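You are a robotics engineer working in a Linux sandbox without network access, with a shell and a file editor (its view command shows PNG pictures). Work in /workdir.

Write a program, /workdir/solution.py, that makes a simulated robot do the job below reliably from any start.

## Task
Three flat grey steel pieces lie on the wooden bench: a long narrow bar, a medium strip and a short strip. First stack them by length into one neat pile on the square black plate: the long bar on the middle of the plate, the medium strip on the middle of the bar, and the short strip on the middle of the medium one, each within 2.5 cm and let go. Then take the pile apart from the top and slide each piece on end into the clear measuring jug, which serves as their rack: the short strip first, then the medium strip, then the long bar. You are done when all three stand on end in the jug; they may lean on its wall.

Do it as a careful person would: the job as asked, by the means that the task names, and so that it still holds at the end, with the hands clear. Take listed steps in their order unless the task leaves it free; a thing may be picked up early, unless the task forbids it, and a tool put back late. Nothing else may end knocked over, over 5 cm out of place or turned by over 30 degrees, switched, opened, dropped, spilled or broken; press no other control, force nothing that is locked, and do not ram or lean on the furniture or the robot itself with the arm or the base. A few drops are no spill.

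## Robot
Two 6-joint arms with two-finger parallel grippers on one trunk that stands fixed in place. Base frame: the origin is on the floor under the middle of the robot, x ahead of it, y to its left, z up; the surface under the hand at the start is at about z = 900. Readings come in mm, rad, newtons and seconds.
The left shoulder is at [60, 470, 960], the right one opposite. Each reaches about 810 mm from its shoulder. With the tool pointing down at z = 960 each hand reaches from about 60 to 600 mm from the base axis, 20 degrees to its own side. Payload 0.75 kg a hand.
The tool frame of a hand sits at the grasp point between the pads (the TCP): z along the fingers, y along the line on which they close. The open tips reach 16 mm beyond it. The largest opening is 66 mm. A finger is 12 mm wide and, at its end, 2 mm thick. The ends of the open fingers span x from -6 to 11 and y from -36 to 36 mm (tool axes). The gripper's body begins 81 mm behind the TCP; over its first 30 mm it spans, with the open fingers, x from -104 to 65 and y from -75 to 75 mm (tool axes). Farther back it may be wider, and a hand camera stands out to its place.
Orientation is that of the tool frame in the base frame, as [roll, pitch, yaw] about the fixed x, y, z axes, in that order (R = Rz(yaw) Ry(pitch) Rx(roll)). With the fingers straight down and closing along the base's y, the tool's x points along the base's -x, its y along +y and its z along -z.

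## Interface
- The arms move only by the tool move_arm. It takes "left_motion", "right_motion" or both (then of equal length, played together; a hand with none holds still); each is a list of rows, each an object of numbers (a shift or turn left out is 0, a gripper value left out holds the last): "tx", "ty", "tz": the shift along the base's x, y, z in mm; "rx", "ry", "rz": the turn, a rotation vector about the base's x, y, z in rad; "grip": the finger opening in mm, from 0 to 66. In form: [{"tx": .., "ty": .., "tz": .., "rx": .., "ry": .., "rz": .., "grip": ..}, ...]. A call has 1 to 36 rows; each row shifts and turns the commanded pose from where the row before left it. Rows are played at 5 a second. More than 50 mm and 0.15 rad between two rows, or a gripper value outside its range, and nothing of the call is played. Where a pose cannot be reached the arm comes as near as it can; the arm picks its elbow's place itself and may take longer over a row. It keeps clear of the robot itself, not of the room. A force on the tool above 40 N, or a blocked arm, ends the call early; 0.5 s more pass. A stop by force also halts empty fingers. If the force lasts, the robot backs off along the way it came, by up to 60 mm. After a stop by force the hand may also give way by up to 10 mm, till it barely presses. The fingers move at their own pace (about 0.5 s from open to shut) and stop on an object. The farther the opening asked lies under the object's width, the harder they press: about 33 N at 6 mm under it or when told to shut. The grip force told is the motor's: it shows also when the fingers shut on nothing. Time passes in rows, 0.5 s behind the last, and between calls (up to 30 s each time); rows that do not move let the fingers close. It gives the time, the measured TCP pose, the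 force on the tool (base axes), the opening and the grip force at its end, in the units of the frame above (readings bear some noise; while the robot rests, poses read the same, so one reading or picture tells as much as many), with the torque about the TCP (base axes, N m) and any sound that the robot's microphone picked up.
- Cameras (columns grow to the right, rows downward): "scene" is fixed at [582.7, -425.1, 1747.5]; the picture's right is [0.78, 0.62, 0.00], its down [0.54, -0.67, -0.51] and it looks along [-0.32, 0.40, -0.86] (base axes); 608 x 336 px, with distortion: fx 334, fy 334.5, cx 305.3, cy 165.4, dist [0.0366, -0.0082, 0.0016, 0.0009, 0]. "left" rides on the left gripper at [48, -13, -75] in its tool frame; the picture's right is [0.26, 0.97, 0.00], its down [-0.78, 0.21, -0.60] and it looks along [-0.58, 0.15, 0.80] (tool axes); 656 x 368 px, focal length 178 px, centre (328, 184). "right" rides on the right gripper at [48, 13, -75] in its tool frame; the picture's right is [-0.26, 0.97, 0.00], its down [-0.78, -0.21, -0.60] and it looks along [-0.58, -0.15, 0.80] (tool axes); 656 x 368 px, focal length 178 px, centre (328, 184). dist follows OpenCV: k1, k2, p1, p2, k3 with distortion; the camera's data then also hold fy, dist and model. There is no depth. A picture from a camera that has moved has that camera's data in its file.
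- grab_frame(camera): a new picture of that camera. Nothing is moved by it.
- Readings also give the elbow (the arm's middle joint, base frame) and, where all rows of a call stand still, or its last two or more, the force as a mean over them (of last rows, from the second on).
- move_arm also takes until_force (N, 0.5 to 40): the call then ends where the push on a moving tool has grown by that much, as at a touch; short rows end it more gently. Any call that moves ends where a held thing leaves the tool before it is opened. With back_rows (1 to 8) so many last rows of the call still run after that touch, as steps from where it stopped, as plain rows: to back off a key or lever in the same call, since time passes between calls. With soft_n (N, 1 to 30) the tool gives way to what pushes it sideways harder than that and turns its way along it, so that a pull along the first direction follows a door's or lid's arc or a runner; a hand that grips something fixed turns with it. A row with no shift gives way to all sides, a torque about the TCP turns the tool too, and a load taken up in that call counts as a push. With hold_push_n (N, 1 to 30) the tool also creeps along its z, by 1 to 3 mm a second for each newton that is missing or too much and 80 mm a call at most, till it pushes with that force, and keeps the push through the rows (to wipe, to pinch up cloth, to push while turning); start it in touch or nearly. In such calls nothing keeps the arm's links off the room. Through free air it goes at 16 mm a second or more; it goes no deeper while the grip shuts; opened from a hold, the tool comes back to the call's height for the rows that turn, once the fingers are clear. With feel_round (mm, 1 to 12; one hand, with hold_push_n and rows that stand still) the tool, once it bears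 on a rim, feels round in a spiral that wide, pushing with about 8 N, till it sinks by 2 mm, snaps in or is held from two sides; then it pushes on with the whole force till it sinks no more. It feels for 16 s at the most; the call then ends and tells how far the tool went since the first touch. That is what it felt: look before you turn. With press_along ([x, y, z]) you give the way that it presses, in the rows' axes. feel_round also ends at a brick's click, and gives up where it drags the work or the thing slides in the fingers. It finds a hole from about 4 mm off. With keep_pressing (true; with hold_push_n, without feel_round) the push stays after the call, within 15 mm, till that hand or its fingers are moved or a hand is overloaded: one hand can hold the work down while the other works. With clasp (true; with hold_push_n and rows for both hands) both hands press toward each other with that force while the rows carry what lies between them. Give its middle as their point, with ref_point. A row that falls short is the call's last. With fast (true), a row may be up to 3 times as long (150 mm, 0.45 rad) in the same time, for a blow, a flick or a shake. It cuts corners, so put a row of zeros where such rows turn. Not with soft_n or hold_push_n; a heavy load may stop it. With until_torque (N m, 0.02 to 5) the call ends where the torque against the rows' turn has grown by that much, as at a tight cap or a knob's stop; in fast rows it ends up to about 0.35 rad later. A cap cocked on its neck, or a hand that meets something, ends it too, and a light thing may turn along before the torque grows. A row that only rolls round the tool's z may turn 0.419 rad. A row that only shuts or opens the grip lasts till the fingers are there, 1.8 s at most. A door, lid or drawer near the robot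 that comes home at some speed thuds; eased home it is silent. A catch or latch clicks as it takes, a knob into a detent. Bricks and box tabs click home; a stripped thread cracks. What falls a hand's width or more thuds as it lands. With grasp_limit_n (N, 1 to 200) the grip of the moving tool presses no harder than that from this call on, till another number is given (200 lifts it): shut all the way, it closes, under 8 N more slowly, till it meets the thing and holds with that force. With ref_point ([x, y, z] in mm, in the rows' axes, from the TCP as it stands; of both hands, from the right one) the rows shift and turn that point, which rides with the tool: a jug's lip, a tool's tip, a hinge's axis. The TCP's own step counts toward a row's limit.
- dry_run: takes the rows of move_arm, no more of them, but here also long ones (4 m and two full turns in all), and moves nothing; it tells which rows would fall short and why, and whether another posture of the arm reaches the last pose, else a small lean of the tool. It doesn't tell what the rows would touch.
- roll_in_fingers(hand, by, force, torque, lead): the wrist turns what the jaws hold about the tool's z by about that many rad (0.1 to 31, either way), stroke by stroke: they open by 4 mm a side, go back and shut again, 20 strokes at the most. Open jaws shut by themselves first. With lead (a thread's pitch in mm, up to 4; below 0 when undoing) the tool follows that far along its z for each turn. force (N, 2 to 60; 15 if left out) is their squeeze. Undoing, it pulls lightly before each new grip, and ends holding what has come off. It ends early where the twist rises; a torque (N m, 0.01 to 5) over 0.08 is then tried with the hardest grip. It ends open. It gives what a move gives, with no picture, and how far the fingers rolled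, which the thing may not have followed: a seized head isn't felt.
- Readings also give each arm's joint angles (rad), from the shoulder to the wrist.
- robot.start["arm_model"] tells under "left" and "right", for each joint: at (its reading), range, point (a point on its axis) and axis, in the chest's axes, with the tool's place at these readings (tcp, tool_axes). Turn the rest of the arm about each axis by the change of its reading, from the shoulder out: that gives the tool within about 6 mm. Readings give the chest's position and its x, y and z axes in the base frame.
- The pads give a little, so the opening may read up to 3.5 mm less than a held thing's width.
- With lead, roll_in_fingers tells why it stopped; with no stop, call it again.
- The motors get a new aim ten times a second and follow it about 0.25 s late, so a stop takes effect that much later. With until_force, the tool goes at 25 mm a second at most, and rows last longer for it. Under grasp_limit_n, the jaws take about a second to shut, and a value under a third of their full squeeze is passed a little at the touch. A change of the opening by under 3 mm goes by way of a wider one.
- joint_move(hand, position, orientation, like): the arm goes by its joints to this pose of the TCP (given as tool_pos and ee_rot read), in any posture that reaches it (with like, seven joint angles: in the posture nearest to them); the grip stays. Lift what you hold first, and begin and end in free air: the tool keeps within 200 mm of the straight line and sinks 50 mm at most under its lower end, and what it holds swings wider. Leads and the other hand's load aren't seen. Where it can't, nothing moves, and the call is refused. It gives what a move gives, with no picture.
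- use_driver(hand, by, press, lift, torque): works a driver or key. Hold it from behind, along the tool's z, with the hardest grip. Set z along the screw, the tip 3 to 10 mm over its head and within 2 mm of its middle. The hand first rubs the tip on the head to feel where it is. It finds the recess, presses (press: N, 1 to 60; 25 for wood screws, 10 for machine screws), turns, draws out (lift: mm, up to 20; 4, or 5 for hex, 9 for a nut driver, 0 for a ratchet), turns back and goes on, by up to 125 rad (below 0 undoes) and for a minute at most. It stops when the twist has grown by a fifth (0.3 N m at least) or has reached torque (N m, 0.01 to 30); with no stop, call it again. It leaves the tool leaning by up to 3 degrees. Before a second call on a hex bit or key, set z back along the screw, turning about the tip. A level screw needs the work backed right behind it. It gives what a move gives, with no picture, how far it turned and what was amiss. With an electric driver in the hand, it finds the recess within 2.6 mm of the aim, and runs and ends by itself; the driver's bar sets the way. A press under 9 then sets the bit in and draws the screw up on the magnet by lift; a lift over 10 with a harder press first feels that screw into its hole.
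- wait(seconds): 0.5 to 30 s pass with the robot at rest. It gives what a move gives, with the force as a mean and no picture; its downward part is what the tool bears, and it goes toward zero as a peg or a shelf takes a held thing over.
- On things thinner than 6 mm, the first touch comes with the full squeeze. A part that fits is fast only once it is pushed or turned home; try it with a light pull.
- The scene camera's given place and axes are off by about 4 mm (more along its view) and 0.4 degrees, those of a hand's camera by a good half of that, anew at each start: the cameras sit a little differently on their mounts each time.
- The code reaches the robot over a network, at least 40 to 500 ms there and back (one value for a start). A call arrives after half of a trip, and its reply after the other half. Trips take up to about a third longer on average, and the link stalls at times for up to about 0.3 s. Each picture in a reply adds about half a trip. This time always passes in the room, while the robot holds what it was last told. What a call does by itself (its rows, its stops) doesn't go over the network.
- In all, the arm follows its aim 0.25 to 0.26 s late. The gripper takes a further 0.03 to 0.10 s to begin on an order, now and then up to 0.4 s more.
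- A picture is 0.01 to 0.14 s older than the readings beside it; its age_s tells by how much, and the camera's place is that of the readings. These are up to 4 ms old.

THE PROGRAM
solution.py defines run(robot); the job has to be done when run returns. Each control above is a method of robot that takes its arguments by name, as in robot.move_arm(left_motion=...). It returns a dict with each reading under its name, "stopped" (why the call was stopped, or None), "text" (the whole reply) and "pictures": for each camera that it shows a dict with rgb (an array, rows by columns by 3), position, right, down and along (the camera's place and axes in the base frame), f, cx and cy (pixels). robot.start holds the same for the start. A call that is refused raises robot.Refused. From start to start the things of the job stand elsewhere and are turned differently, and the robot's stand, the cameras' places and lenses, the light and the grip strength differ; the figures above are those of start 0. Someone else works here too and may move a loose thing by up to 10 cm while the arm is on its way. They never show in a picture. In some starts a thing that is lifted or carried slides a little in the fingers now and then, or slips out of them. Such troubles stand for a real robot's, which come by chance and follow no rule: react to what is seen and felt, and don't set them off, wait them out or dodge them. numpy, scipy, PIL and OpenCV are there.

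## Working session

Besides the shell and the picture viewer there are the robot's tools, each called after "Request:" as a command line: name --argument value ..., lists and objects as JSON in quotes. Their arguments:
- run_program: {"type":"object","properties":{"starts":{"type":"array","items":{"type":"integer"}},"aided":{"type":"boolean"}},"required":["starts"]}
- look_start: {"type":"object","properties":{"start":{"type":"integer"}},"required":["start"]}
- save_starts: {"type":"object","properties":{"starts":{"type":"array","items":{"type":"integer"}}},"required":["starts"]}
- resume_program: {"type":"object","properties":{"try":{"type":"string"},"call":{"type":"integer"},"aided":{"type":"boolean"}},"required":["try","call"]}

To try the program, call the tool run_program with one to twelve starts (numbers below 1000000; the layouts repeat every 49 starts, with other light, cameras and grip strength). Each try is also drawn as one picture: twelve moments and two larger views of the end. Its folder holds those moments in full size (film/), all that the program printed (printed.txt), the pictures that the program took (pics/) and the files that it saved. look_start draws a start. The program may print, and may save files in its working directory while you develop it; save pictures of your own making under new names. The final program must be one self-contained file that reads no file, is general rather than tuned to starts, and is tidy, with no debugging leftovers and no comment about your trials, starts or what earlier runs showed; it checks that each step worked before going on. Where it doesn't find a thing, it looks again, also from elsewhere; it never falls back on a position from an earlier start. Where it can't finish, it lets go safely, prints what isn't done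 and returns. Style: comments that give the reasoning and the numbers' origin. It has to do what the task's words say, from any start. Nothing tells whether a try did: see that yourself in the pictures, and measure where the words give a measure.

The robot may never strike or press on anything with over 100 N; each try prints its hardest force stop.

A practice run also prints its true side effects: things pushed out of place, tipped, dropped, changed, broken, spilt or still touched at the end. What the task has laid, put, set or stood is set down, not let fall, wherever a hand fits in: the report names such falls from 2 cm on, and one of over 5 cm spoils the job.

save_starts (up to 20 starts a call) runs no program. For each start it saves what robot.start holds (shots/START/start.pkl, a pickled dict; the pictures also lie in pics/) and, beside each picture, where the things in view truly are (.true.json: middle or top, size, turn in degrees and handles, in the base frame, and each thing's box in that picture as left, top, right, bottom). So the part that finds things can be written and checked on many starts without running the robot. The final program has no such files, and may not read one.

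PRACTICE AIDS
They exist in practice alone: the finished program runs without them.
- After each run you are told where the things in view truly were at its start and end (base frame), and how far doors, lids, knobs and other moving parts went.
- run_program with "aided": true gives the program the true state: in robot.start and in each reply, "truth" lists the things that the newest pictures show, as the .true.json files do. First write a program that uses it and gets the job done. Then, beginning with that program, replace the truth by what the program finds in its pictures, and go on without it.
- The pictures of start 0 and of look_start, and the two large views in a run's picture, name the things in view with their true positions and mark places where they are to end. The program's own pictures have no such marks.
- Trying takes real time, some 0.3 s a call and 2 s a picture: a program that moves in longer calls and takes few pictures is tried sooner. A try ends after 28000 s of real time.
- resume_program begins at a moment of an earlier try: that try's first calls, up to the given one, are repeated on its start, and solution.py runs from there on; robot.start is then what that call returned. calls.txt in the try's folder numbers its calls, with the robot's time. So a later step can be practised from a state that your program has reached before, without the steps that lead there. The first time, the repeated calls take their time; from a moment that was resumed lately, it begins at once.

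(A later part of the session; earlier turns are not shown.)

Request:
run_program --starts '[9,2,17,21,28,34,39,44]' --aided true

```text
start 9: the program ran to its end; ended at 1289 s after 981 calls; force stops 0; side effects: none; picture: runs/042_start9/film.png
truly, at the start (base frame, mm): sawn flat bar middle [640.0, -218.0, 905.0], turned 180.0 degrees; scaly cover plate middle [443.0, -94.0, 903.0], turned 165.0 degrees; long butt strip middle [541.0, -281.0, 904.0], turned 180.0 degrees; short butt strip middle [553.0, 220.0, 904.0], turned 180.0 degrees; water jug middle [372.0, 123.0, 972.0], turned 65.0 degrees
truly, at the end (base frame, mm): sawn flat bar middle [370.0, 102.0, 1009.0], turned 143.0 degrees; scaly cover plate middle [440.0, -97.0, 903.0], turned 165.0 degrees; long butt strip middle [355.0, 109.0, 969.0], turned -50.0 degrees; short butt strip middle [358.0, 107.0, 955.0], turned -50.0 degrees
truly, parts that move: vice jaw slides from 0 (shut) to 80 (open) mm: -0 at the start, -0 to -0 on the way, -0 at the end; vice screw bar turns from 0 (shut) to 200 (open) degrees: -0 at the start, -0 to -0 on the way, -0 at the end; right fitting bench drawer slides from 0 (shut) to 415 (open) mm: 0 at the start, 0 to 0 on the way, 0 at the end
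[91] Trying again: TEST 1 long bar side 83 along 39 yaw -19.
[212] Trying again: TEST 2 medium strip side 33 along -45 yaw 27.
[362] Trying again: TEST 3 short strip side 2 along -13 yaw -4.
[436] Trying again: the left arm does not reach so far.
[512] Trying again: TEST 4 short strip from the arc 3 side 47.
[583] Trying again: the short strip was missed by the fingers.
[632] Trying again: the short strip does not lie at the height thought.
[850] Trying again: the medium strip was missed by the fingers.
[926] Trying again: the medium strip was missed by the fingers.
[1024] Trying again: TEST 5 medium strip from the arc 4 side -12.
[1090] Trying again: TEST 6 medium strip from the arc 5 side -58.
[1287] Done: the pile was built, and all three pieces stand in the jug.
END ('lon', 124, 914.0, 21) ('med', 124, 904.0, 5) ('sho', 126, 904.0, 8)
calls 981 looks 109 cpu 73

start 2: the program ran to its end; ended at 983 s after 713 calls; force stops 0; side effects: none; picture: runs/042_start2/film.png
truly, at the start (base frame, mm): sawn flat bar middle [397.0, -174.0, 905.0], turned -180.0 degrees; scaly cover plate middle [432.0, -25.0, 903.0], turned -23.0 degrees; long butt strip middle [430.0, -238.0, 904.0], turned -180.0 degrees; short butt strip middle [369.0, 313.0, 904.0], turned -180.0 degrees; jug top [581.0, 160.0, 904.0], turned -179.0 degrees; water jug middle [566.0, 160.0, 972.0], turned -179.0 degrees
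truly, at the end (base frame, mm): sawn flat bar middle [597.0, 151.0, 1006.0], turned 150.0 degrees; scaly cover plate middle [432.0, -25.0, 903.0], turned -23.0 degrees; long butt strip middle [586.0, 160.0, 969.0], turned 153.0 degrees; short butt strip middle [593.0, 163.0, 954.0], turned -31.0 degrees; vice jaw middle [255.0, 820.0, 970.0], slid to -0.0 (shut 0.0, open 80.0); vice screw bar middle [180.0, 820.0, 946.0], turned to -0.0 degrees (shut 0.0, open 200.0)
truly, parts that move: vice jaw slides from 0 (shut) to 80 (open) mm: -0 at the start, -0 to -0 on the way, -0 at the end; vice screw bar turns from 0 (shut) to 200 (open) degrees: -0 at the start, -0 to -0 on the way, -0 at the end
[89] Trying again: TEST 1 long bar side 62 along -25 yaw -16.
[195] Trying again: TEST 2 medium strip side -14 along -32 yaw 11.
[247] Trying again: the medium strip does not lie as it did.
[305] Trying again: the medium strip has slipped out of the fingers.
[418] Trying again: TEST 3 short strip side 3 along 5 yaw -1.
[488] Trying again: TEST 4 short strip from the arc 3 side -3.
[560] Trying again: TEST 5 short strip from the arc 3 side -53.
[695] Trying again: TEST 6 medium strip from the arc 3 side 4.
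[763] Trying again: TEST 7 medium strip from the arc 6 side 0.
[981] Done: the pile was built, and all three pieces stand in the jug.
END ('lon', 124, 912.0, 19) ('med', 124, 904.0, 6) ('sho', 128, 904.0, 13)
calls 713 looks 77 cpu 37

start 17: the program ran to its end; ended at 1070 s after 778 calls; force stops 0; side effects: none; picture: runs/042_start17/film.png
truly, at the start (base frame, mm): sawn flat bar middle [637.0, -246.0, 905.0], turned -180.0 degrees; scaly cover plate middle [612.0, -94.0, 903.0], turned -158.0 degrees; long butt strip middle [562.0, -341.0, 904.0], turned -180.0 degrees; short butt strip middle [607.0, 320.0, 904.0], turned -180.0 degrees; water jug middle [596.0, 189.0, 972.0], turned 170.0 degrees
truly, at the end (base frame, mm): sawn flat bar middle [632.0, 174.0, 1005.0], turned 146.0 degrees; scaly cover plate middle [612.0, -94.0, 903.0], turned -159.0 degrees; long butt strip middle [621.0, 183.0, 969.0], turned 148.0 degrees
truly, parts that move: vice jaw slides from 0 (shut) to 80 (open) mm: -0 at the start, -0 to -0 on the way, -0 at the end; vice screw bar turns from 0 (shut) to 200 (open) degrees: -0 at the start, -0 to -0 on the way, -0 at the end; left fitting bench drawer slides from 0 (shut) to 415 (open) mm: 0 at the start, 0 to 0 on the way, 0 at the end; right fitting bench drawer slides from 0 (shut) to 415 (open) mm: 0 at the start, 0 to 0 on the way, 0 at the end
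[89] Trying again: TEST 1 long bar side 73 along -58 yaw -10.
[187] Trying again: TEST 2 medium strip side 37 along -43 yaw -1.
[379] Trying again: TEST 3 short strip side -1 along 6 yaw 3.
[497] Trying again: TEST 4 short strip from the arc 3 side -1.
[540] Trying again: TEST 5 short strip from the arc 4 side -9.
[695] Trying again: TEST 6 medium strip from the arc 6 side -20.
[810] Trying again: TEST 7 medium strip from the arc 3 side 7.
[1067] Done: the pile was built, and all three pieces stand in the jug.
END ('lon', 125, 911.0, 21) ('med', 125, 904.0, 8) ('sho', 128, 904.0, 13)
calls 778 looks 80 cpu 47

start 21: the program ran to its end; ended at 337 s after 170 calls; force stops 0; side effects: none; picture: runs/042_start21/film.png
truly, at the start (base frame, mm): sawn flat bar middle [475.0, -256.0, 905.0], turned -180.0 degrees; scaly cover plate middle [325.0, -127.0, 903.0], turned -142.0 degrees; long butt strip middle [476.0, -331.0, 904.0], turned -180.0 degrees; short butt strip middle [492.0, 282.0, 904.0], turned -180.0 degrees; water jug middle [534.0, 72.0, 972.0], turned -72.0 degrees; lid middle [750.0, -110.0, 1019.0], turned -180.0 degrees
truly, at the end (base frame, mm): sawn flat bar middle [371.0, -71.0, 911.0], turned -41.0 degrees; scaly cover plate middle [325.0, -127.0, 903.0], turned -142.0 degrees; long butt strip middle [476.0, -331.0, 904.0], turned -180.0 degrees; short butt strip middle [492.0, 282.0, 904.0], turned -180.0 degrees; jug top [529.0, 86.0, 904.0], turned -72.0 degrees; vice jaw middle [255.0, 670.0, 970.0], slid to -0.0 (shut 0.0, open 80.0); vice screw bar middle [180.0, 670.0, 946.0], turned to -0.0 degrees (shut 0.0, open 200.0)
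truly, parts that move: vice jaw slides from 0 (shut) to 80 (open) mm: -0 at the start, -0 to -0 on the way, -0 at the end; vice screw bar turns from 0 (shut) to 200 (open) degrees: -0 at the start, -0 to -0 on the way, -0 at the end
[83] Trying again: the long bar has slipped out of the fingers.
[132] Trying again: TEST 1 long bar side -67 along 22 yaw 11.
[163] Trying again: the long bar does not lie as it did.
[193] Trying again: the long bar does not lie as it did.
[225] Trying again: the long bar does not lie as it did.
[257] Trying again: the long bar does not lie as it did.
[290] Trying again: the long bar does not lie as it did.
[321] Given up: the long bar does not lie as it did. Not done: building the pile, standing the short strip in the jug, standing the medium strip in the jug, standing the long bar in the jug.
END ('lon', 10, 900.0, 222) ('med', 0, 900.0, 420) ('sho', 0, 900.0, 199)
calls 170 looks 28 cpu 21

start 28: the program ran to its end; ended at 1576 s after 1007 calls; force stops 0; side effects: butt right on the floor; butt right was dropped, not set down; picture: runs/042_start28/film.png
truly, at the start (base frame, mm): sawn flat bar middle [413.0, -200.0, 905.0], turned -180.0 degrees; scaly cover plate middle [393.0, -82.0, 903.0], turned -3.0 degrees; long butt strip middle [424.0, -262.0, 904.0], turned -180.0 degrees; short butt strip middle [463.0, 281.0, 904.0], turned -180.0 degrees; water jug middle [502.0, 127.0, 972.0], turned 7.0 degrees; right fitting bench drawer middle [498.0, -129.0, 778.0], slid to 0.0 (shut 0.0, open 415.0)
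truly, at the end (base frame, mm): sawn flat bar middle [389.0, -75.0, 911.0], turned -78.0 degrees; scaly cover plate middle [393.0, -82.0, 903.0], turned -3.0 degrees; long butt strip middle [395.0, -75.0, 920.0], turned -75.0 degrees; short butt strip middle [236.0, -47.0, 4.0], turned -40.0 degrees
truly, parts that move: right fitting bench drawer slides from 0 (shut) to 415 (open) mm: 0 at the start, 0 to 0 on the way, 0 at the end; vice jaw slides from 0 (shut) to 80 (open) mm: -0 at the start, -0 to -0 on the way, -0 at the end; left fitting bench drawer slides from 0 (shut) to 415 (open) mm: 0 at the start, 0 to 0 on the way, 0 at the end; vice screw bar turns from 0 (shut) to 200 (open) degrees: -0 at the start, -0 to -0 on the way, -0 at the end
[81] Trying again: TEST 1 long bar side 79 along -55 yaw 10.
[178] Trying again: TEST 2 medium strip side 20 along -12 yaw -35.
[285] Trying again: TEST 3 short strip side 3 along -1 yaw -1.
[362] Trying again: TEST 4 short strip from the arc 5 side -47.
[422] Trying again: TEST 5 short strip from the arc 6 side -51.
[648] Trying again: not found: short strip.
[829] Trying again: not found: short strip.
[1016] Trying again: not found: short strip.
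[1176] Trying again: not found: short strip.
[1380] Trying again: not found: short strip.
[1567] Given up: not found: short strip. Not done: standing the short strip in the jug, standing the medium strip in the jug, standing the long bar in the jug.
END ('lon', 0, 906.0, 223) ('med', 0, 916.0, 220) ('sho', 0, 0.0, 304)
calls 1007 looks 154 cpu 211

start 34: the program ran to its end; ended at 1227 s after 796 calls; force stops 0; side effects: none; picture: runs/042_start34/film.png
truly, at the start (base frame, mm): sawn flat bar middle [565.0, -152.0, 905.0], turned -180.0 degrees; scaly cover plate middle [471.0, -23.0, 903.0], turned -122.0 degrees; long butt strip middle [436.0, -250.0, 904.0], turned -180.0 degrees; short butt strip middle [365.0, 324.0, 904.0], turned -180.0 degrees; water jug middle [532.0, 215.0, 972.0], turned -98.0 degrees
truly, at the end (base frame, mm): sawn flat bar middle [555.0, 223.0, 1006.0], turned 157.0 degrees; scaly cover plate middle [471.0, -23.0, 903.0], turned -122.0 degrees; long butt strip middle [540.0, 224.0, 969.0], turned 145.0 degrees
truly, parts that move: vice jaw slides from 0 (shut) to 80 (open) mm: -0 at the start, -0 to -0 on the way, -0 at the end; left fitting bench drawer slides from 0 (shut) to 415 (open) mm: 0 at the start, 0 to 0 on the way, 0 at the end; right fitting bench drawer slides from 0 (shut) to 415 (open) mm: 0 at the start, 0 to 0 on the way, 0 at the end; vice screw bar turns from 0 (shut) to 200 (open) degrees: -0 at the start, -0 to -0 on the way, -0 at the end
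[155] Trying again: TEST 1 long bar side 71 along 58 yaw 3.
[244] Trying again: the medium strip does not lie as it did.
[351] Trying again: TEST 2 medium strip side -32 along -58 yaw -28.
[507] Trying again: TEST 3 short strip side -0 along -6 yaw -0.
[587] Trying again: TEST 4 short strip from the arc 4 side -54.
[695] Trying again: TEST 5 short strip from the arc 6 side 1.
[867] Trying again: TEST 6 medium strip from the arc 3 side 21.
[990] Trying again: TEST 7 medium strip from the arc 5 side 20.
[1224] Done: the pile was built, and all three pieces stand in the jug.
END ('lon', 123, 910.0, 20) ('med', 123, 904.0, 5) ('sho', 125, 904.0, 9)
calls 796 looks 91 cpu 49

start 39: the program ran to its end; ended at 980 s after 797 calls; force stops 0; side effects: none; picture: runs/042_start39/film.png
truly, at the start (base frame, mm): sawn flat bar middle [503.0, -272.0, 905.0], turned 180.0 degrees; scaly cover plate middle [531.0, -42.0, 903.0], turned 109.0 degrees; long butt strip middle [548.0, -367.0, 904.0], turned 180.0 degrees; short butt strip middle [555.0, 303.0, 904.0], turned 180.0 degrees; water jug middle [535.0, 147.0, 972.0], turned 8.0 degrees
truly, at the end (base frame, mm): sawn flat bar middle [533.0, 132.0, 1006.0], turned 142.0 degrees; scaly cover plate middle [531.0, -42.0, 903.0], turned 109.0 degrees; long butt strip middle [523.0, 142.0, 969.0], turned 144.0 degrees; short butt strip middle [526.0, 139.0, 955.0], turned 145.0 degrees
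truly, parts that move: vice jaw slides from 0 (shut) to 80 (open) mm: -0 at the start, -0 to -0 on the way, -0 at the end; vice screw bar turns from 0 (shut) to 200 (open) degrees: -0 at the start, -0 to -0 on the way, -0 at the end; right fitting bench drawer slides from 0 (shut) to 415 (open) mm: 0 at the start, 0 to 0 on the way, 0 at the end
[75] Trying again: TEST 1 long bar side -82 along 4 yaw -10.
[97] Trying again: the long bar does not lie as it did.
[172] Trying again: TEST 2 medium strip side 28 along -37 yaw -10.
[330] Trying again: TEST 3 short strip side -1 along -23 yaw 4.
[520] Trying again: TEST 4 short strip from the arc 4 side -6.
[560] Trying again: TEST 5 short strip from the arc 3 side 8.
[682] Trying again: the medium strip has slipped out of the fingers.
[719] Trying again: TEST 6 medium strip from the arc 3 side -29.
[755] Trying again: TEST 7 medium strip from the arc 4 side 47.
[978] Done: the pile was built, and all three pieces stand in the jug.
END ('lon', 123, 911.0, 19) ('med', 123, 904.0, 5) ('sho', 125, 904.0, 9)
calls 797 looks 87 cpu 42

start 44: the program ran to its end; ended at 890 s after 766 calls; force stops 0; side effects: none; picture: runs/042_start44/film.png
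truly, at the start (base frame, mm): sawn flat bar middle [487.0, -22.0, 905.0], turned 180.0 degrees; scaly cover plate middle [460.0, 122.0, 903.0], turned -13.0 degrees; long butt strip middle [330.0, -107.0, 904.0], turned 180.0 degrees; short butt strip middle [427.0, 481.0, 904.0], turned 180.0 degrees; water jug middle [376.0, 334.0, 972.0], turned 153.0 degrees
truly, at the end (base frame, mm): sawn flat bar middle [348.0, 345.0, 1050.0], turned -23.0 degrees; scaly cover plate middle [460.0, 122.0, 903.0], turned -13.0 degrees; long butt strip middle [395.0, 323.0, 969.0], turned -24.0 degrees; water jug middle [378.0, 333.0, 972.0], turned 152.0 degrees; vice jaw middle [255.0, 820.0, 970.0], slid to -0.0 (shut 0.0, open 80.0); vice screw bar middle [180.0, 820.0, 946.0], turned to -0.0 degrees (shut 0.0, open 200.0)
truly, parts that move: vice jaw slides from 0 (shut) to 80 (open) mm: -0 at the start, -0 to -0 on the way, -0 at the end; vice screw bar turns from 0 (shut) to 200 (open) degrees: -0 at the start, -0 to -0 on the way, -0 at the end
[122] Trying again: TEST 1 long bar side 79 along 15 yaw 36.
[215] Trying again: the medium strip has slipped out of the fingers.
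[299] Trying again: TEST 2 medium strip side 37 along -20 yaw -5.
[411] Trying again: TEST 3 short strip side -3 along -2 yaw 2.
[465] Trying again: TEST 4 short strip from the arc 4 side 14.
[514] Trying again: TEST 5 short strip from the arc 6 side -58.
[639] Trying again: TEST 6 medium strip from the arc 6 side -26.
[697] Trying again: TEST 7 medium strip from the arc 4 side -36.
[888] Done: the pile was built, and all three pieces stand in the jug.
END ('lon', 180, 1045.0, 46) ('med', 124, 904.0, 5) ('sho', 127, 904.0, 8)
calls 766 looks 77 cpu 39
```

```bash
cd /workdir; ls; wc -l src/*.py; cat mk.sh; cat mks.sh; ls runs | tail -20
```

```text
bak
cl.py
dev
ds.py
dv.py
e1.py
e10.py
e11.py
e12.py
e13.py
e14.py
e15.py
e16.py
e17.py
e18.py
e19.py
e2.py
e20.py
e21.py
e22.py
e23.py
e24.py
e3.py
e4.py
e5.py
e6.py
e7.py
e8.py
e9.py
ed.py
exp_common.py
feas.py
ff.py
final.py
fit0.py
fit1.py
fr.py
fr2.py
fr3.py
fr4.py
fr5.py
ft.py
heap.py
jl.py
jugnew.py
jv.py
keep
kin.py
lg.sh
lk.py
mk.sh
mks.sh
mock.py
mont.py
mp.py
o1.txt
o2.txt
pics
runs
shots
sl.py
solution.py
src
start0
t1.py
t10.py
t11.py
t12.py
t13.py
t14.py
t15.py
t16.py
t17.py
t18.py
t19.py
t2.py
t20.py
t21.py
t22.py
t23.py
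t24.py
t25.py
t3.py
t30.py
t31.py
t32.py
t33.py
t34.py
t35.py
t36.py
t37.py
t38.py
t39.py
t4.py
t40.py
t41.py
t42.py
t43.py
t44.py
t45.py
t46.py
t5.py
t50.py
t51.py
t52.py
t53.py
t54.py
t55.py
t6.py
t7.py
t8.py
t9.py
tab.py
tk.py
tk2.py
    88 src/devhook.py
   251 src/p1.py
   795 src/p2.py
   508 src/p3.py
   753 src/p4.py
    55 src/scen.py
  2450 total
#!/bin/sh
cd /workdir; cat src/p1.py src/p2.py src/p3.py src/p4.py > final.py
if [ "$1" = final ]; then cp final.py solution.py; else cat final.py src/devhook.py > solution.py; fi
python -c "import solution" && wc -l solution.py
#!/bin/sh
# practice build with scenarios: ./mks.sh "N_BAR,N_MED,N_SHO,N_UP,SEED,COLLECT,RACK=0,3,2,0,1,1,0"
cd /workdir; ./mk.sh >/dev/null; echo "$1" >> solution.py; cat src/scen.py >> solution.py; python -c "import solution" && wc -l solution.py
040_start40
040_start47
040_start6
040_start9
041_start13
041_start25
041_start30
041_start35
041_start40
041_start47
041_start6
041_start9
042_start17
042_start2
042_start21
042_start28
042_start34
042_start39
042_start44
042_start9
```

```bash
cd /workdir; cat src/p4.py
```

```text
# ------------------------------------------------------------------------------------ moving

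FIRM = 200.0  # as a limit on the grip this means none
# Grips under which a piece swivels, yet which bear five times its weight.
LOOSE = {SHORT: 12.0, MEDIUM: 14.0, BAR: 15.0}


class Hand:
    """Moves one arm through true poses.

    Rows shift the arm's aim, and a joint follows only once the aim leads it by enough to overcome
    its friction; on turning back that costs up to 25 mm at the hand. So the rows add that lead, and
    each call starts from the pose that was read, which makes up for what the last one has missed.
    """

    def __init__(self, robot, planner, side):
        self.robot, self.planner, self.world, self.side = robot, planner, planner.world, side
        self.arm, self.width = self.world.arms[side], robot.start[side + "_gripper_width"]
        self.asked_width = self.width
        self.aim = self.angles + self.slack(self.angles)[1]
        self.home = planner.home(side)

    @property
    def pose(self):
        return self.world.true_pose(self.side, self.world.readings[self.side])

    @property
    def held(self):
        return self.world.loads[self.side]

    @held.setter
    def held(self, held):
        self.world.loads[self.side] = held

    @property
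    def angles(self):
        return self.arm.joints(self.world.readings[self.side])

    @property
    def excess(self):
        """By how much the load is more than the shoulder lifts, in N m."""
        return self.arm.burden(self.pose, WEIGHT[self.held.name] if self.held else 0.0) - LIFTS

    def slack(self, angles):
        """The lead that sets each joint moving, and the sag; both as the joint readings show them.

        The shoulder's grow with the reach and the load. The leads are taken a sixth short, so as not to overshoot.
        """
        reach = length((self.arm.wrist(self.arm.tool(angles)) - self.arm.shoulder)[:2]) / 600
        return (np.array([3.1, 3.5 + (22 if self.held else 18) * reach, 8.0, 3.0, 4.2, 3.4]) / 1000,
                np.array([0, (49 if self.held else 34) * reach, 0, 0, 0, 0]) / 1000)

    def call(self, rows, driven=0.0, **options):
        """Play rows, and return why they were stopped, if they were.

        `driven` is 1 or -1 for each joint that the rows end by turning that way.
        """
        try:
            reply = self.robot.move_arm(**{self.side + "_motion": rows}, **options)
        except self.robot.Refused as refusal:
            raise Stuck(f"a move was refused: {refusal}")
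        stopped = reply["stopped"]
        if stopped:  # give the fingers time to shut, if they have lost their load
            reply = self.robot.wait(seconds=1)
        self.world.readings = {side: arm.reading(reply) for side, arm in self.world.arms.items()}
        self.width = reply[self.side + "_gripper_width"]
        band, sag = self.slack(self.angles)
        lead = self.aim - self.angles - sag
        # A shoulder that cannot lift keeps its aim, or each call would raise that further.
        overtaxed = (np.arange(6) == 1) & (lead > band) & (self.excess > 0.1)
        lead = np.select([overtaxed, driven != 0], [lead, driven * band], np.clip(lead, -band, band))
        self.aim = self.angles + sag + (-band if stopped else lead)
        if self.held and not self.holds(self.held.name):
            name = self.held.name
            self.world.lose(name, (self.pose @ self.held.frame)[:3, 3])
            self.held = None
            raise Stuck(f"the {name} has slipped out of the fingers")
        return stopped

    def holds(self, name):
        return -6 < self.width - SIZE[name][1] < 4  # the pads give by up to 3.5

    def grip(self, opening, force=FIRM):
        self.asked_width = float(min(opening, OPEN))
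        for _ in range(3):
            if not self.call([{"grip": self.asked_width}], grasp_limit_n=force):
                return
        raise Stuck(f"the {self.side} hand's fingers keep being stopped")

    def advance(self, poses, **options):
        """Go through as many of the poses as fit into a call. Returns their number, or 0 on a stop."""
        angles, rows, count = self.angles, [], 0
        lead = self.aim - angles - self.slack(angles)[1]
        for goal in self.world.joints(self.side, np.asarray(poses)):
            if goal[2] < min(16 * DEG, angles[2] - DEG):
                raise Stuck(f"the {self.side} arm does not reach so far")
            band, sag = self.slack(goal)
            # The lead swings over gradually, so that a joint that all but rests is not shaken.
            lead = np.clip(lead + 6 * (goal - angles), -band, band)
            start, angles, self.aim = self.aim, goal, goal + sag + lead
            twist = twist_between(self.arm.tool(start), self.arm.tool(self.aim))
            # A stretched arm turns its joints slowly, or their drag would read as a collision.
            pace = np.interp(goal[2] / DEG, [40, 55, 70], [0.022, 0.05, 0.2])
            parts = 1 + int(min(max(length(twist[:3]) / 45, length(twist[3:]) / 0.14,
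                                    np.abs(self.aim - start)[:3].max() / pace), 11))
            rows += [dict(zip(("tx", "ty", "tz", "rx", "ry", "rz"), (twist / parts).tolist()))] * parts
            count += 1
            if len(rows) > 24:
                break
        stopped = self.call(rows, np.trunc(lead / band), **options)
        return 0 if stopped or apart(self.pose, poses[count - 1]) > 50 else count

    def play(self, poses):
        """Go through the poses. Friction alone can stop a stretched arm, so it takes six stops to give up."""
        poses, stops = np.asarray(poses), 0
        while len(poses):
            count = self.advance(poses)
            if not count:
                stops, count = stops + 1, np.argmin(apart(poses, self.pose))
            if stops == 6:
                raise Stuck(f"the {self.side} arm is blocked")
            poses = poses[count:]

    def follow(self, way, stride):
        """Go along closely spaced poses, at most `stride` a row, and slower at the ends."""
        steps = strides(way)
        distance, rows = np.r_[0, np.cumsum(steps)], np.r_[0, np.cumsum(steps / stride)]
        part = np.linspace(0, 1, 2 + int(1.4 * rows[-1]))[1:]
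        index = np.searchsorted(rows, rows[-1] * (part - 0.4 * np.sin(2 * np.pi * part) / (2 * np.pi)) - 1e-6)
        # The first and last 40 mm are calls of their own, since the tight spots lie there.
        for chunk in np.split(way[index], np.searchsorted(distance[index], [40, max(distance[-1] - 40, 40)])):
            if len(chunk):
                self.play(chunk)

    def slide(self, shift, stride=12.0):
        """Go in a straight line."""
        way = shifted(self.pose, np.linspace(0, 1, 60)[:, None] * shift)
        self.follow(way, stride)
        self.settle(way[-1], 8.0)

    def settle(self, goal, tolerance=2.0):
        for _ in range(8):
            if apart(self.pose, goal) < tolerance:
                break
            self.play([goal])

    def travel(self, goal):
        way = self.planner.route(self.side, self.pose, goal, self.held, self.width)
        room = self.planner.room(self.side, way[1::4], self.width, self.held)
        self.follow(way, np.repeat(np.clip(room / 2.5, 10, 24 if self.held else 36), 4))
        self.settle(goal, 6.0)

    def back_off(self):
        """Draw back along the fingers. A load too far out is first slid in; 35 mm take off 1 N m."""
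        if self.excess > 0:
            self.slide(5 * UP - heading(self.angles[0]) * (35 * self.excess + 4), 5.0)
        self.slide(-HOVER * self.pose[:3, 2])

    def park(self):
        if length((self.pose - self.home)[:3, 3]) > 60:
            self.travel(self.home)

    def lower(self, way, probe, beyond, push=3.5):
        """Lower the tool's point `probe` until something bears it, or to `beyond` under its goal.

        `way` gives the pose for each height over the goal. The force reading is mostly friction,
        so a touch is told by the hand staying `push` mm behind its aim, which presses with 2 N a mm.
        Returns the height of the touch over the goal, or None.
        """
        def height(T):
            return carry(T, probe[None])[0, 2] - carry(way(0.0), probe[None])[0, 2]

        now, lost = height(self.pose), 0.0
        while now > 0.6 - beyond:
            step = min(2.5 if lost else np.clip(now - 6, 2.5, 10.0), now + beyond)
            stopped = not self.advance([way(now - step)])
            gone, now = now - height(self.pose), height(self.pose)
            lost = lost + step - gone if gone < 0.6 * step else 0.0
            # A touch that comes too early has to prove itself by more of a push.
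            if step <= 2.5 and gone < 0.35 * step and lost > max(push, min(now, 11)):
                if not stopped:  # a stop has taken the push off already
                    self.call([{"tz": float(lost - 1)}])
                return now
        return None

    def descend(self, goal, beyond):
        """Like lower, along the fingers to the pose `goal`, and straight down past it."""
        def way(height):
            return backed_off(goal, height / -goal[2, 2]) if height > 0 else shifted(goal, UP * height)

        return self.lower(way, Held.TIPS, beyond)

    def picture(self):
        data = self.robot.grab_frame(camera=self.side)["pictures"][self.side]
        return Picture(self.side, data, self.width, self.held)

    def look(self, wanted=()):
        """Learn from a picture, and return which of the wanted things it shows."""
        picture = self.picture()
        if self.held and self.held.hangs:
            self.gauge(picture)
        return self.world.study(picture, wanted)

    def gauge(self, picture):
        """See how the load hangs. Where the picture does not tell, it is taken to hang as before."""
        swings = self.held.swing + np.arange(-30, 21, 2) * DEG
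        picture.held = self.held = self.world.gauge(picture, self.held, swings) or self.held


# ----------------------------------------------------------------------------------- the job

# The job is given up when a step takes so many handlings, or goes wrong so often running in the same way.
HANDLINGS, REPEATS = 40, 6
UNDER = {BAR: PLATE, MEDIUM: BAR, SHORT: MEDIUM}
ENTRY = JUG_RIM + 30 - JUG_FLOOR  # the height over the jug's floor at which a piece waits


class Job:
    """The steps of the job. Each acts on what was last seen, and raises Stuck if that proves wrong."""

    def __init__(self, robot):
        self.robot = robot
        self.world = World({side: Arm(side, robot.start) for side in ("left", "right")})
        self.world.readings = {side: arm.reading(robot.start) for side, arm in self.world.arms.items()}
        self.planner = Planner(self.world, robot.start["pictures"])
        self.hands = {side: Hand(robot, self.planner, side) for side in self.world.arms}
        self.pile_was_built, self.racked = False, []
        self.racking = None  # the arm that fills the jug, and its heading
        self.at_jug = None  # the piece that was last taken there
        self.handle_doubt = 8  # so many of the handle's 72 bearings may stay open

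    def use(self, side):
        """The hand on that side, with the other one out of its way."""
        for hand in self.hands.values():
            if hand.side != side:
                hand.park()
        return self.hands.get(side)

    # -- looking

    def overview(self, wanted):
        picture = Picture("scene", self.robot.grab_frame(camera="scene")["pictures"]["scene"])
        seen = self.world.study(picture, wanted)
        if self.planner.bare is None:
            self.planner.map_bench(picture)
        return seen

    def inspect(self, side, point, wanted, views):
        """Look at a point with a hand's camera, from elsewhere than the `views` had so far."""
        hand = self.hands[side]
        view = self.planner.viewpoint(side, np.array([*point[:2], BENCH + 20]), hand.held, hand.width, views)
        if view is None:
            return set()
        views.append(view)
        self.use(side).travel(view)
        return hand.look(wanted)

    def take_stock(self):
        """Find all things that are not in the jug: by the scene camera, else by those of the hands."""
        world, jug = self.world, self.world.place(JUG)
        self.use(None)
        world.doubt()
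        # What is known goes from the bottom up. Of the rest the shortest goes first, for it could
        # pass for a longer one where it ends against something dark.
        wanted = [name for name in dict.fromkeys([*world.lying, PLATE, SHORT, MEDIUM, BAR, JUG])
                  if name not in self.racked]
        seen = self.overview(wanted)

        def missing():  # what lies under a piece that was seen needs no proof of its own
            return [name for name in wanted if name not in seen and name not in self.racked and not (
                name in world.flat_things() and seen.intersection(world.lying_on(name)))]

        def search(name):
            for side, view in self.planner.lookouts(name) if name in missing() else ():
                self.use(side).travel(view)
                seen.update(self.hands[side].look(missing()))
                if len(world.album) > 2:
                    seen.update(world.untangle(missing()))
                if name not in missing():
                    break

        for name in missing():
            if world.place(name).any():
                search(name)
        # A piece that was lost over the jug and does not lie beside it is in it.
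        name = self.at_jug
        if name in missing() and length((world.place(name) - [jug, world.place(JUG)])[:, :2]).min() < RIM_RADIUS + 20:
            self.racked.append(name)
            world.jug_content = max(world.jug_content, JUG_FLOOR + SIZE[name][0])
            world.lose(name)
        if self.pile_was_built and PLATE in missing():  # it has served its purpose
            wanted.remove(PLATE)
        for name in missing():
            world.lose(name)
        if missing():
            self.use(None)
            seen |= self.overview(missing())
        for name in missing():
            search(name)
        if missing():
            raise Stuck("not found: " + ", ".join(missing()))

    def survey(self):
        """Find the things, and let each hand see them, which shows how its arm errs."""
        self.take_stock()
        world = self.world
        for side in ("right", "left"):
            views, shoulder = [], world.arms[side].shoulder
            for name in sorted(world.flat_things(), key=lambda n: length((world.place(n) - shoulder)[:2])):
                if len(views) < 2:
                    self.inspect(side, world.place(name), [], views)
        self.study_jug()
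        return True

    def study_jug(self):
        """Look at the jug from several sides, until it is clear where its handle points."""
        world, views, seen = self.world, [], set()
        near, far = sorted(self.hands, key=lambda s: length((world.place(JUG) - world.arms[s].shoulder)[:2]))
< truncated lines 321-451 >
...held

        def plan():
            frames = [world.lying_frame(held.name, place, world.resting(held.name, place))
                      for place in (aim(), aim() + UP * np.pi)]
            poses = np.array(frames) @ np.linalg.inv(held.frame)
            return poses, self.planner.hovering(hand.side, poses, hand.width + 16, held)

        goal, seen = self.approach(hand, plan, watched)
        if watched and not seen and hand.excess < 0:  # the load hides too much, so look from aside
            if not self.inspect(hand.side, world.place(PLATE), watched, []):
                raise Stuck("the plate does not lie as it did")
            goal, _ = self.approach(hand, plan, ())
        # If the pile is gone from under it, the piece goes on down to the bench.
        touch = hand.descend(goal, tip_height(goal) - BENCH + 10)
        if touch is None or touch > 20:
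            raise Stuck(f"the {held.name} does not come to rest where it should")
        self.let_go(hand)

    def sink(self, hand):
        """Set a piece down right where it is, for want of a way to anywhere else."""
        name, start, room = hand.held.name, hand.pose, self.planner.floor_room(hand.pose, None)
        hand.grip(0, LOOSE[name])
        hand.lower(lambda height: shifted(start, (height - room) * UP), Held.TIPS, 35.0)
        hand.held = hand.held.swung(yaw_and_tilt(hand.pose)[1] - np.pi / 2)
        self.let_go(hand)

    def stand_up(self, hand, swing):
        """Raise the pinched end until the piece hangs at about this swing, then clamp it."""
        name, planner = hand.held.name, self.planner
        with self.lifting(hand):
            for poses in np.split(planner.lift(hand.side, name, hand.pose, swing), 4):
                hand.play(poses)
        hand.settle(poses[-1], 6.0)
        force = LOOSE[name]
        for _ in range(4):
            tilt = yaw_and_tilt(hand.pose)[1]
            hand.held = hand.held.swung(np.clip(hand.held.swing, tilt - HANG, tilt + HANG))
            hand.gauge(hand.picture())
            hang, short = abs(tilt - hand.held.swing), swing - hand.held.swing
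            if hang > 2 * HANG:
                force *= 0.8
                hand.grip(0, force)
            elif -10 * DEG < short < 7 * DEG:
                break
            else:  # the hand has to tilt farther than the swing wanted, by what friction holds
                hand.held = hand.held.swung(swing)
                hand.travel(planner.retilt(hand.side, hand.pose, hand.held, swing + np.sign(short) * hang))
        hand.grip(0)

    def lay_down(self, hand, spots, ahead=0.0):
        """Lay what a hand holds on the best of the spots, `ahead` being the cost of going on from each."""
        planner, held = self.planner, hand.held
        flat, upright, cost = planner.laying(hand.side, held, spots)
        total = cost + (ahead + length(spots[:, :2] - hand.pose[:2, 3]) / 40)[:, None] + 1e6 * (cost > LIMIT)
        best = np.unravel_index(np.argmin(total), total.shape)
        if not held.hangs:
            return self.put(hand, lambda: spots[best[0]])
        # The foot is stood on the bench, and the loosened hand swings down about it.
        hand.travel(shifted(upright[best], 30 * UP))
        if hand.lower(lambda height: shifted(upright[best], height * UP), held.foot, 25.0) is None:
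            raise Stuck(f"the {held.name} does not come to stand on the bench")
        hand.grip(0, LOOSE[held.name])
        arc = planner.arc(flat[best], SIZE[held.name][0] / 2 + held.ahead, 1.0, held.swing + HANG)
        for poses in np.array_split(arc[9:0:-1], 4):
            hand.play(poses)
        hand.descend(flat[best], 10.0)
        hand.held = held.swung(yaw_and_tilt(hand.pose)[1] - np.pi / 2)
        self.let_go(hand)

    def drag(self, side, name, which):
        """Slide a piece under the shut fingers, out of a place where it cannot be pinched."""
        hand, planner = self.use(side), self.planner
        start, seen = self.approach(hand, lambda: [v[which] for v in planner.dragging(side, name)], [name])
        if name not in seen:
            raise self.missed(name, "does not lie as it did")
        _, shift, place = (v[which] for v in planner.drags(name))
        planner.past_drags.append(start)
        hand.grip(3)
        if hand.descend(start, 10.0) is None:
            raise self.missed(name, "does not lie at the height thought")
        hand.advance(shifted(hand.pose, np.linspace(0, 1, 15)[1:, None] * shift), hold_push_n=8, press_along=[0, 0, -1])
        self.world.moved_to(name, place)
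        hand.back_off()
        hand.grip(OPEN)
        if name not in hand.look([name]):
            self.world.lose(name, place)
            self.take_stock()

    def relay(self, name, onward, direct=np.inf):
        """Move a piece to another place if it goes on from there for less than `direct`."""
        if direct < RELAY:
            return False
        cost, side, kind, detail, spots, ahead = self.planner.relay(name, onward)
        if min(cost, direct) > 2 * LIMIT:  # it may be hemmed in, so a neighbour has to give way
            if any(self.relay(other, lambda spots: 0.0, 1.5 * LIMIT) for other in self.world.neighbours(name)):
                return True
        if cost + RELAY * (direct < 1.5 * LIMIT) >= direct:
            return False
        hand = self.hands[side]
        if kind == "drag":
            self.drag(side, name, detail)
            return True
        if kind == "end":
            self.pick(side, name, self.planner.end_offset(name))
            self.stand_up(hand, detail)
        else:
            self.pick(side, name, 0.0, detail)
        self.lay_down(hand, spots, ahead)
        return True

    def uncover(self, names):
        """Move the topmost of these pieces out of the way, if there is any."""
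        for name in reversed(self.world.flat_things()):
            if name in names:
                if not self.relay(name, lambda spots: 0.0):
                    raise Stuck(f"the {name} is in the way and out of reach")
                return True
        return False

    # -- the pile

    def piled(self, name):
        """Whether a piece lies well within the 25 mm allowed, and squarely enough to bear the next."""
        world = self.world
        off = world.place(name) - world.place(UNDER[name])
        along, across = np.abs(off[:2] @ turn(2, world.place(name)[2])[:2, :2])
        return (abs(world.lying[name][0] - self.planner.pile_height(name)) < 1 and np.hypot(along, across) < 17
                and (name == BAR or across < 9 and abs(wrap(off[2], np.pi)) < 10 * DEG))

    def build_pile(self):
        """Do one handling toward the pile. Returns whether it is finished."""
        world, planner = self.world, self.planner
        name = next((name for name in PIECES if not self.piled(name)), None)
        if name is None:
            self.pile_was_built = True
            return True
        under, later = UNDER[name], PIECES[PIECES.index(name) + 1:]
        if self.uncover([other for other in later if other in world.lying_on(name) + world.lying_on(PLATE)]):
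            return False
        yaw = planner.pile_yaw() if name == BAR else None

        def aim():
            return np.r_[world.place(under)[:2], yaw] if name == BAR else world.place(under)

        put = {side: planner.piling(side, name, aim()) for side in self.hands}
        direct, side = min(((planner.picks(s, name, 0.0)[1] + put[s]).min(), s) for s in self.hands)
        if not self.relay(name, lambda spots: np.minimum.reduce([
                (planner.grips(s, name, spots, BENCH, 0.0)[1] + put[s]).min((-2, -1)) for s in self.hands]), direct):
            self.pick(side, name, 0.0, put[side])
            self.put(self.hands[side], aim, [PLATE, *PIECES[:PIECES.index(name)]])
        return False

    # -- the jug

    def choose_racking(self):
        """The arm and the heading for all three pieces, so that they come to lean like books."""
        choices = []
        for side in self.hands:
            cost, yaw = self.planner.rack_yaw(side)
            cost += sum(min(self.planner.picks(side, name, self.planner.end_offset(name))[1].min(), 1.5 * RELAY)
                        for name in PIECES if name not in self.racked)
            choices.append((cost, side, yaw))
        return min(choices)[1:]

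    def rack_next(self):
        """Do one handling toward the jug. Returns whether all three stand in it."""
        planner = self.planner
        name = next((name for name in reversed(PIECES) if name not in self.racked), None)
        if name is None:
            return True
        if self.uncover(self.world.lying_on(name)):
            return False
        if not self.racked or planner.best_swing(self.racking[0], name, self.racking[1])[0] > LIMIT:
            self.racking = self.choose_racking()
        (side, yaw), offset = self.racking, planner.end_offset(name)
        if not self.relay(name, lambda spots: planner.grips(side, name, spots, BENCH, offset)[1].min((-2, -1)),
                          planner.picks(side, name, offset)[1].min()):
            self.pick(side, name, offset)
            self.stand_up(self.hands[side], planner.best_swing(side, name, yaw)[1])
            self.slide_in(self.hands[side], yaw)
            self.check_rack(side, name)
        return False

    def slide_in(self, hand, yaw):
        """Stand the hanging piece on the jug's floor and let go of it."""
        world, planner, name = self.world, self.planner, hand.held.name
        world.jug_content = max(world.jug_content, JUG_RIM)
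        views, seen, misses, self.at_jug = [], set(), 0, name
        for _ in range(8):
            cost, lean, pinched = planner.slide_in(hand.side, hand.held, yaw)
            if cost > 2 * LIMIT:
                raise Stuck("the jug stands out of reach")

            def way(height):  # after a miss the foot goes nearer to the wall, behind the pieces before it
                return planner.in_jug(held, yaw, JUG_FLOOR + height, lean, pinched, FOOT - 6 * (misses % 3))

            held, place = hand.held, world.place(JUG)
            hand.travel(way(ENTRY))
            seen |= self.overview([JUG])
            if not seen:  # from here the hand's camera cannot see the jug
                seen = self.inspect(hand.side, place, [JUG], views)
                continue
            if length((world.place(JUG) - place)[:2]) > 8:
                continue
            hand.gauge(hand.picture())
            held = hand.held
            hand.settle(way(ENTRY), 3.0)
            way_out = way(np.linspace(-22.0, ENTRY, 100))
            try:  # it takes some 20 N to wedge the foot in between the wall and the foot before it
                touch = hand.lower(way, held.foot, 22.0, 10.0 if self.racked else 3.5)
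                if touch is not None and touch < 22 + 6 * misses:
                    self.racked.append(name)
                    hand.held = None
                    # Within the rim the fingers have room to open by 3 mm a side.
                    hand.grip(SIZE[name][1] + (20 if name == BAR else 6))
                    return
            finally:
                first = np.argmin(length((way_out - hand.pose)[:, :3, 3]))
                hand.follow(way_out[first:100 if hand.held else 75], 12.0)  # empty fingers are clear sooner
            misses += 1
        raise Stuck(f"the {name} does not go into the jug")

    def check_rack(self, side, name):
        """See that the jug still stands, and that the piece has not come to lie beside it."""
        world, place = self.world, self.world.place(JUG)
        world.jug_content = max(world.jug_content, JUG_FLOOR + SIZE[name][0])
        world.lose(name, place)
        self.hands[side].grip(OPEN)
        self.use(None)
        stands = self.overview([JUG]) or self.inspect(side, place, [JUG], [])
        # The piece was let go on the floor of the jug, unless that had been moved away just before.
        if not stands or length((world.place(JUG) - place)[:2]) > 25:
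            self.use(None)
            if self.overview([name]):  # the scene camera is too far off to be believed alone
                world.lose(name, world.place(name))
                if self.inspect(side, world.place(name), [name], []):
                    self.racked.remove(name)
                    raise Stuck(f"the {name} lies beside the jug")
        if not stands:
            raise Stuck("the jug does not stand as it did")

    # -- when something goes wrong

    def free_hands(self):
        """Get the hands clear of what they are at, and lay down what they hold."""
        for hand in self.hands.values():
            if not hand.held and hand.width > hand.asked_width + 4:  # the fingers have shut on something else
                hand.grip(hand.width + 8)
            if hand.held and not hand.held.hangs and hand.excess > 0:
                self.sink(hand)
            if self.planner.floor_room(hand.pose, hand.held) < 20:
                hand.back_off()
            if hand.held:
                self.lay_down(hand, self.planner.free_spots(hand.held.name, hand.pose[:3, 3]))
            hand.grip(OPEN)

    def persist(self, step):
        """Repeat a step until it reports that it is finished, taking stock after each mishap."""
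        troubles, shaken = [], False
        for _ in range(HANDLINGS):
            try:
                if shaken:
                    self.free_hands()
                    self.take_stock()
                    self.study_jug()
                    shaken = False
                if step():
                    return
            except Stuck as stuck:
                troubles, shaken = troubles + [str(stuck)], True
                if troubles[-REPEATS:] == [str(stuck)] * REPEATS:
                    raise
                print(f"Trying again: {stuck}.")
        raise Stuck("too much keeps going wrong")

    def wind_up(self):
        """End with empty hands that are clear of everything."""
        for _ in range(3):
            try:
                self.free_hands()
                self.use(None)
                return
            except Stuck as stuck:
                print(f"While putting the arms away: {stuck}.")
        for hand in self.hands.values():
            with contextlib.suppress(Stuck):
                if hand.held:
                    self.sink(hand)


def run(robot):
    job = Job(robot)
    try:
        for step in (job.survey, job.build_pile, job.rack_next):
            job.persist(step)
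        print("Done: the pile was built, and all three pieces stand in the jug.")
    except Stuck as stuck:
        undone = [] if job.pile_was_built else ["building the pile"]
        undone += [f"standing the {name} in the jug" for name in reversed(PIECES) if name not in job.racked]
        print(f"Given up: {stuck}. Not done: {', '.join(undone) or 'seeing that the jug still stands'}.")
    finally:
        job.wind_up()
```

```bash
cd /workdir; cp bak/c10/final_036.py solution.py; sed -n 318,455p src/p4.py
```

```text
        """Look at the jug from several sides, until it is clear where its handle points."""
        world, views, seen = self.world, [], set()
        near, far = sorted(self.hands, key=lambda s: length((world.place(JUG) - world.arms[s].shoulder)[:2]))
        for side in (near, near, near, far, far):
            if world.handle_bearings().sum() <= self.handle_doubt:
                return
            seen |= self.inspect(side, world.place(JUG), [JUG], views)
            if len(views) > 1 and not seen:
                world.lose(JUG)
                raise Stuck("the jug does not stand where it seemed to")
        self.handle_doubt = world.handle_bearings().sum() + 4  # more looks would tell no more

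    # -- picking up and setting down

    def approach(self, hand, plan, wanted):
        """Hover over the best of the poses from `plan` until a look no longer shifts it.

        Returns that pose, and which of the wanted things were seen.
        """
        goal, seen = None, set()
        for _ in range(5):
            poses, cost = plan()
            poses, cost = poses.reshape(-1, 4, 4), cost.ravel()
            change = 0 * cost if goal is None else apart(poses, goal)
            best = np.argmin(cost + np.minimum(change / 3, 15))
            if cost[best] > 1.5 * LIMIT:
                break
            if goal is not None and change[best] < 12:
                hand.settle(backed_off(poses[best], HOVER), 3.0)
                return poses[best], seen
            goal = poses[best]
            hand.travel(backed_off(goal, HOVER))
            seen = hand.look(wanted)
            if wanted and not seen:
                seen = self.overview(wanted)
        raise Stuck(f"the {hand.side} hand cannot get to its place")

    def missed(self, name, how, *grips):
        """The error to raise when a piece is not as thought. It is looked for afresh, and the grips are shunned."""
        self.planner.vain_grips += grips
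        self.world.lose(name, self.world.place(name))
        self.at_jug = None
        return Stuck(f"the {name} {how}")

    def sound(self, hand, name, grip):
        """The height of a piece's underside at a grip.

        The pictures give heights to 3 mm, too roughly for a pile, so the fingers feel its top.
        """
        world, tips = self.world, carry(grip, Held.TIPS[None])[0]
        spot = world.firm_point(name, tips)
        top, underside = world.height_at(name, spot), world.height_at(name, tips) - SIZE[name][2]
        goal = shifted(grip, [*(spot - tips)[:2], top - tip_height(grip)])
        if np.diff(self.planner.hovering(hand.side, np.array([grip, goal]), 6.0)) > RELAY:
            return underside  # that spot is too near the jug, or too far out
        hand.grip(6)
        touch = hand.descend(goal, 7.0)
        if touch is None or touch > 7:
            raise self.missed(name, "does not lie at the height thought", grip)
        world.feel(hand.side, top)
        underside += tip_height(hand.pose) - top
        hand.slide(-35 * grip[:3, 2])
        return underside

    def pick(self, side, name, offset, onward=0.0):
        """Pinch a piece `offset` ahead of its middle. `onward` is the cost of each tilt later on."""
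        hand, world, planner = self.use(side), self.world, self.planner

        def plan():
            poses, cost = planner.picks(side, name, offset)
            return poses, cost + np.minimum(onward - np.min(onward), LIMIT)

        grip, seen = self.approach(hand, plan, [name])
        if name not in seen:
            raise self.missed(name, "does not lie as it did")
        if world.lying_on(name):
            raise Stuck(f"something has come to lie on the {name}")
        on_bench = planner.tip_level(name) == BENCH
        flush = not on_bench and planner.flush(name, grip)
        if not on_bench:
            grip = shifted(grip, UP * (self.sound(hand, name, grip) + SPARE * flush - tip_height(grip)))
        # Each finger comes down in the middle of the free space on its side.
        left, right = np.clip((planner.finger_room(name, grip) - 4) / 2, 1.5, 8.0)
        grip = shifted(grip, grip[:3, 1] * (left - right) / 2)
        hand.grip(SIZE[name][1] + left + right)
        for _ in range(4):
            touch = hand.descend(grip, 8.0 if on_bench else 0.0)
            if not flush or tip_height(hand.pose) > tip_height(grip) - SPARE + 0.7:
                break
            hand.slide(-25 * grip[:3, 2])  # a joint that breaks free can take the hand too deep
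        else:
            raise Stuck(f"the fingers do not stop level with the {name}")
        if touch is not None and touch > 4.5:
            raise self.missed(name, "leaves a finger no room to come down", grip)
        if touch is not None and on_bench:
            world.feel(side, BENCH)
        place = world.place(name)
        # From this close a piece on other steel may not show, but there the fingers have felt it.
        if (name not in hand.look([name]) and on_bench) or length((world.place(name) - place)[:2]) > 8:
            raise self.missed(name, "has moved from between the fingers")
        hand.grip(0, LOOSE[name] if offset else FIRM)
        if not hand.holds(name):
            raise self.missed(name, "was missed by the fingers", grip)
        planner.vain_grips = []
        hand.held = Held.between(name, hand.pose, world.frame(name))
        del world.lying[name]
        if not offset:
            with self.lifting(hand):
                hand.back_off()

    @contextlib.contextmanager
    def lifting(self, hand):
        """A piece that cannot be lifted may be caught under another, so it is let go again."""
        try:
            yield
        except Stuck:
            if hand.held:
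                self.sink(hand)
            raise

    def let_go(self, hand):
        """Open the fingers on a piece that lies flat, draw back, and see where it lies."""
        name, frame = hand.held.name, hand.pose @ hand.held.frame
        self.world.put(name, [frame[0, 3], frame[1, 3], np.arctan2(frame[1, 0], frame[0, 0])], 4.0)
        hand.held = None
        hand.grip(SIZE[name][1] + 16)
        hand.back_off()
        hand.grip(OPEN)
        if name not in hand.look([name]):
            raise self.missed(name, "does not lie where it was put")

    def put(self, hand, aim, watched=()):
        """Set a level piece down on the place that `aim` gives; the `watched` things bear on that."""
        world, held = self.world, hand.held

        def plan():
            frames = [world.lying_frame(held.name, place, world.resting(held.name, place))
                      for place in (aim(), aim() + UP * np.pi)]
```

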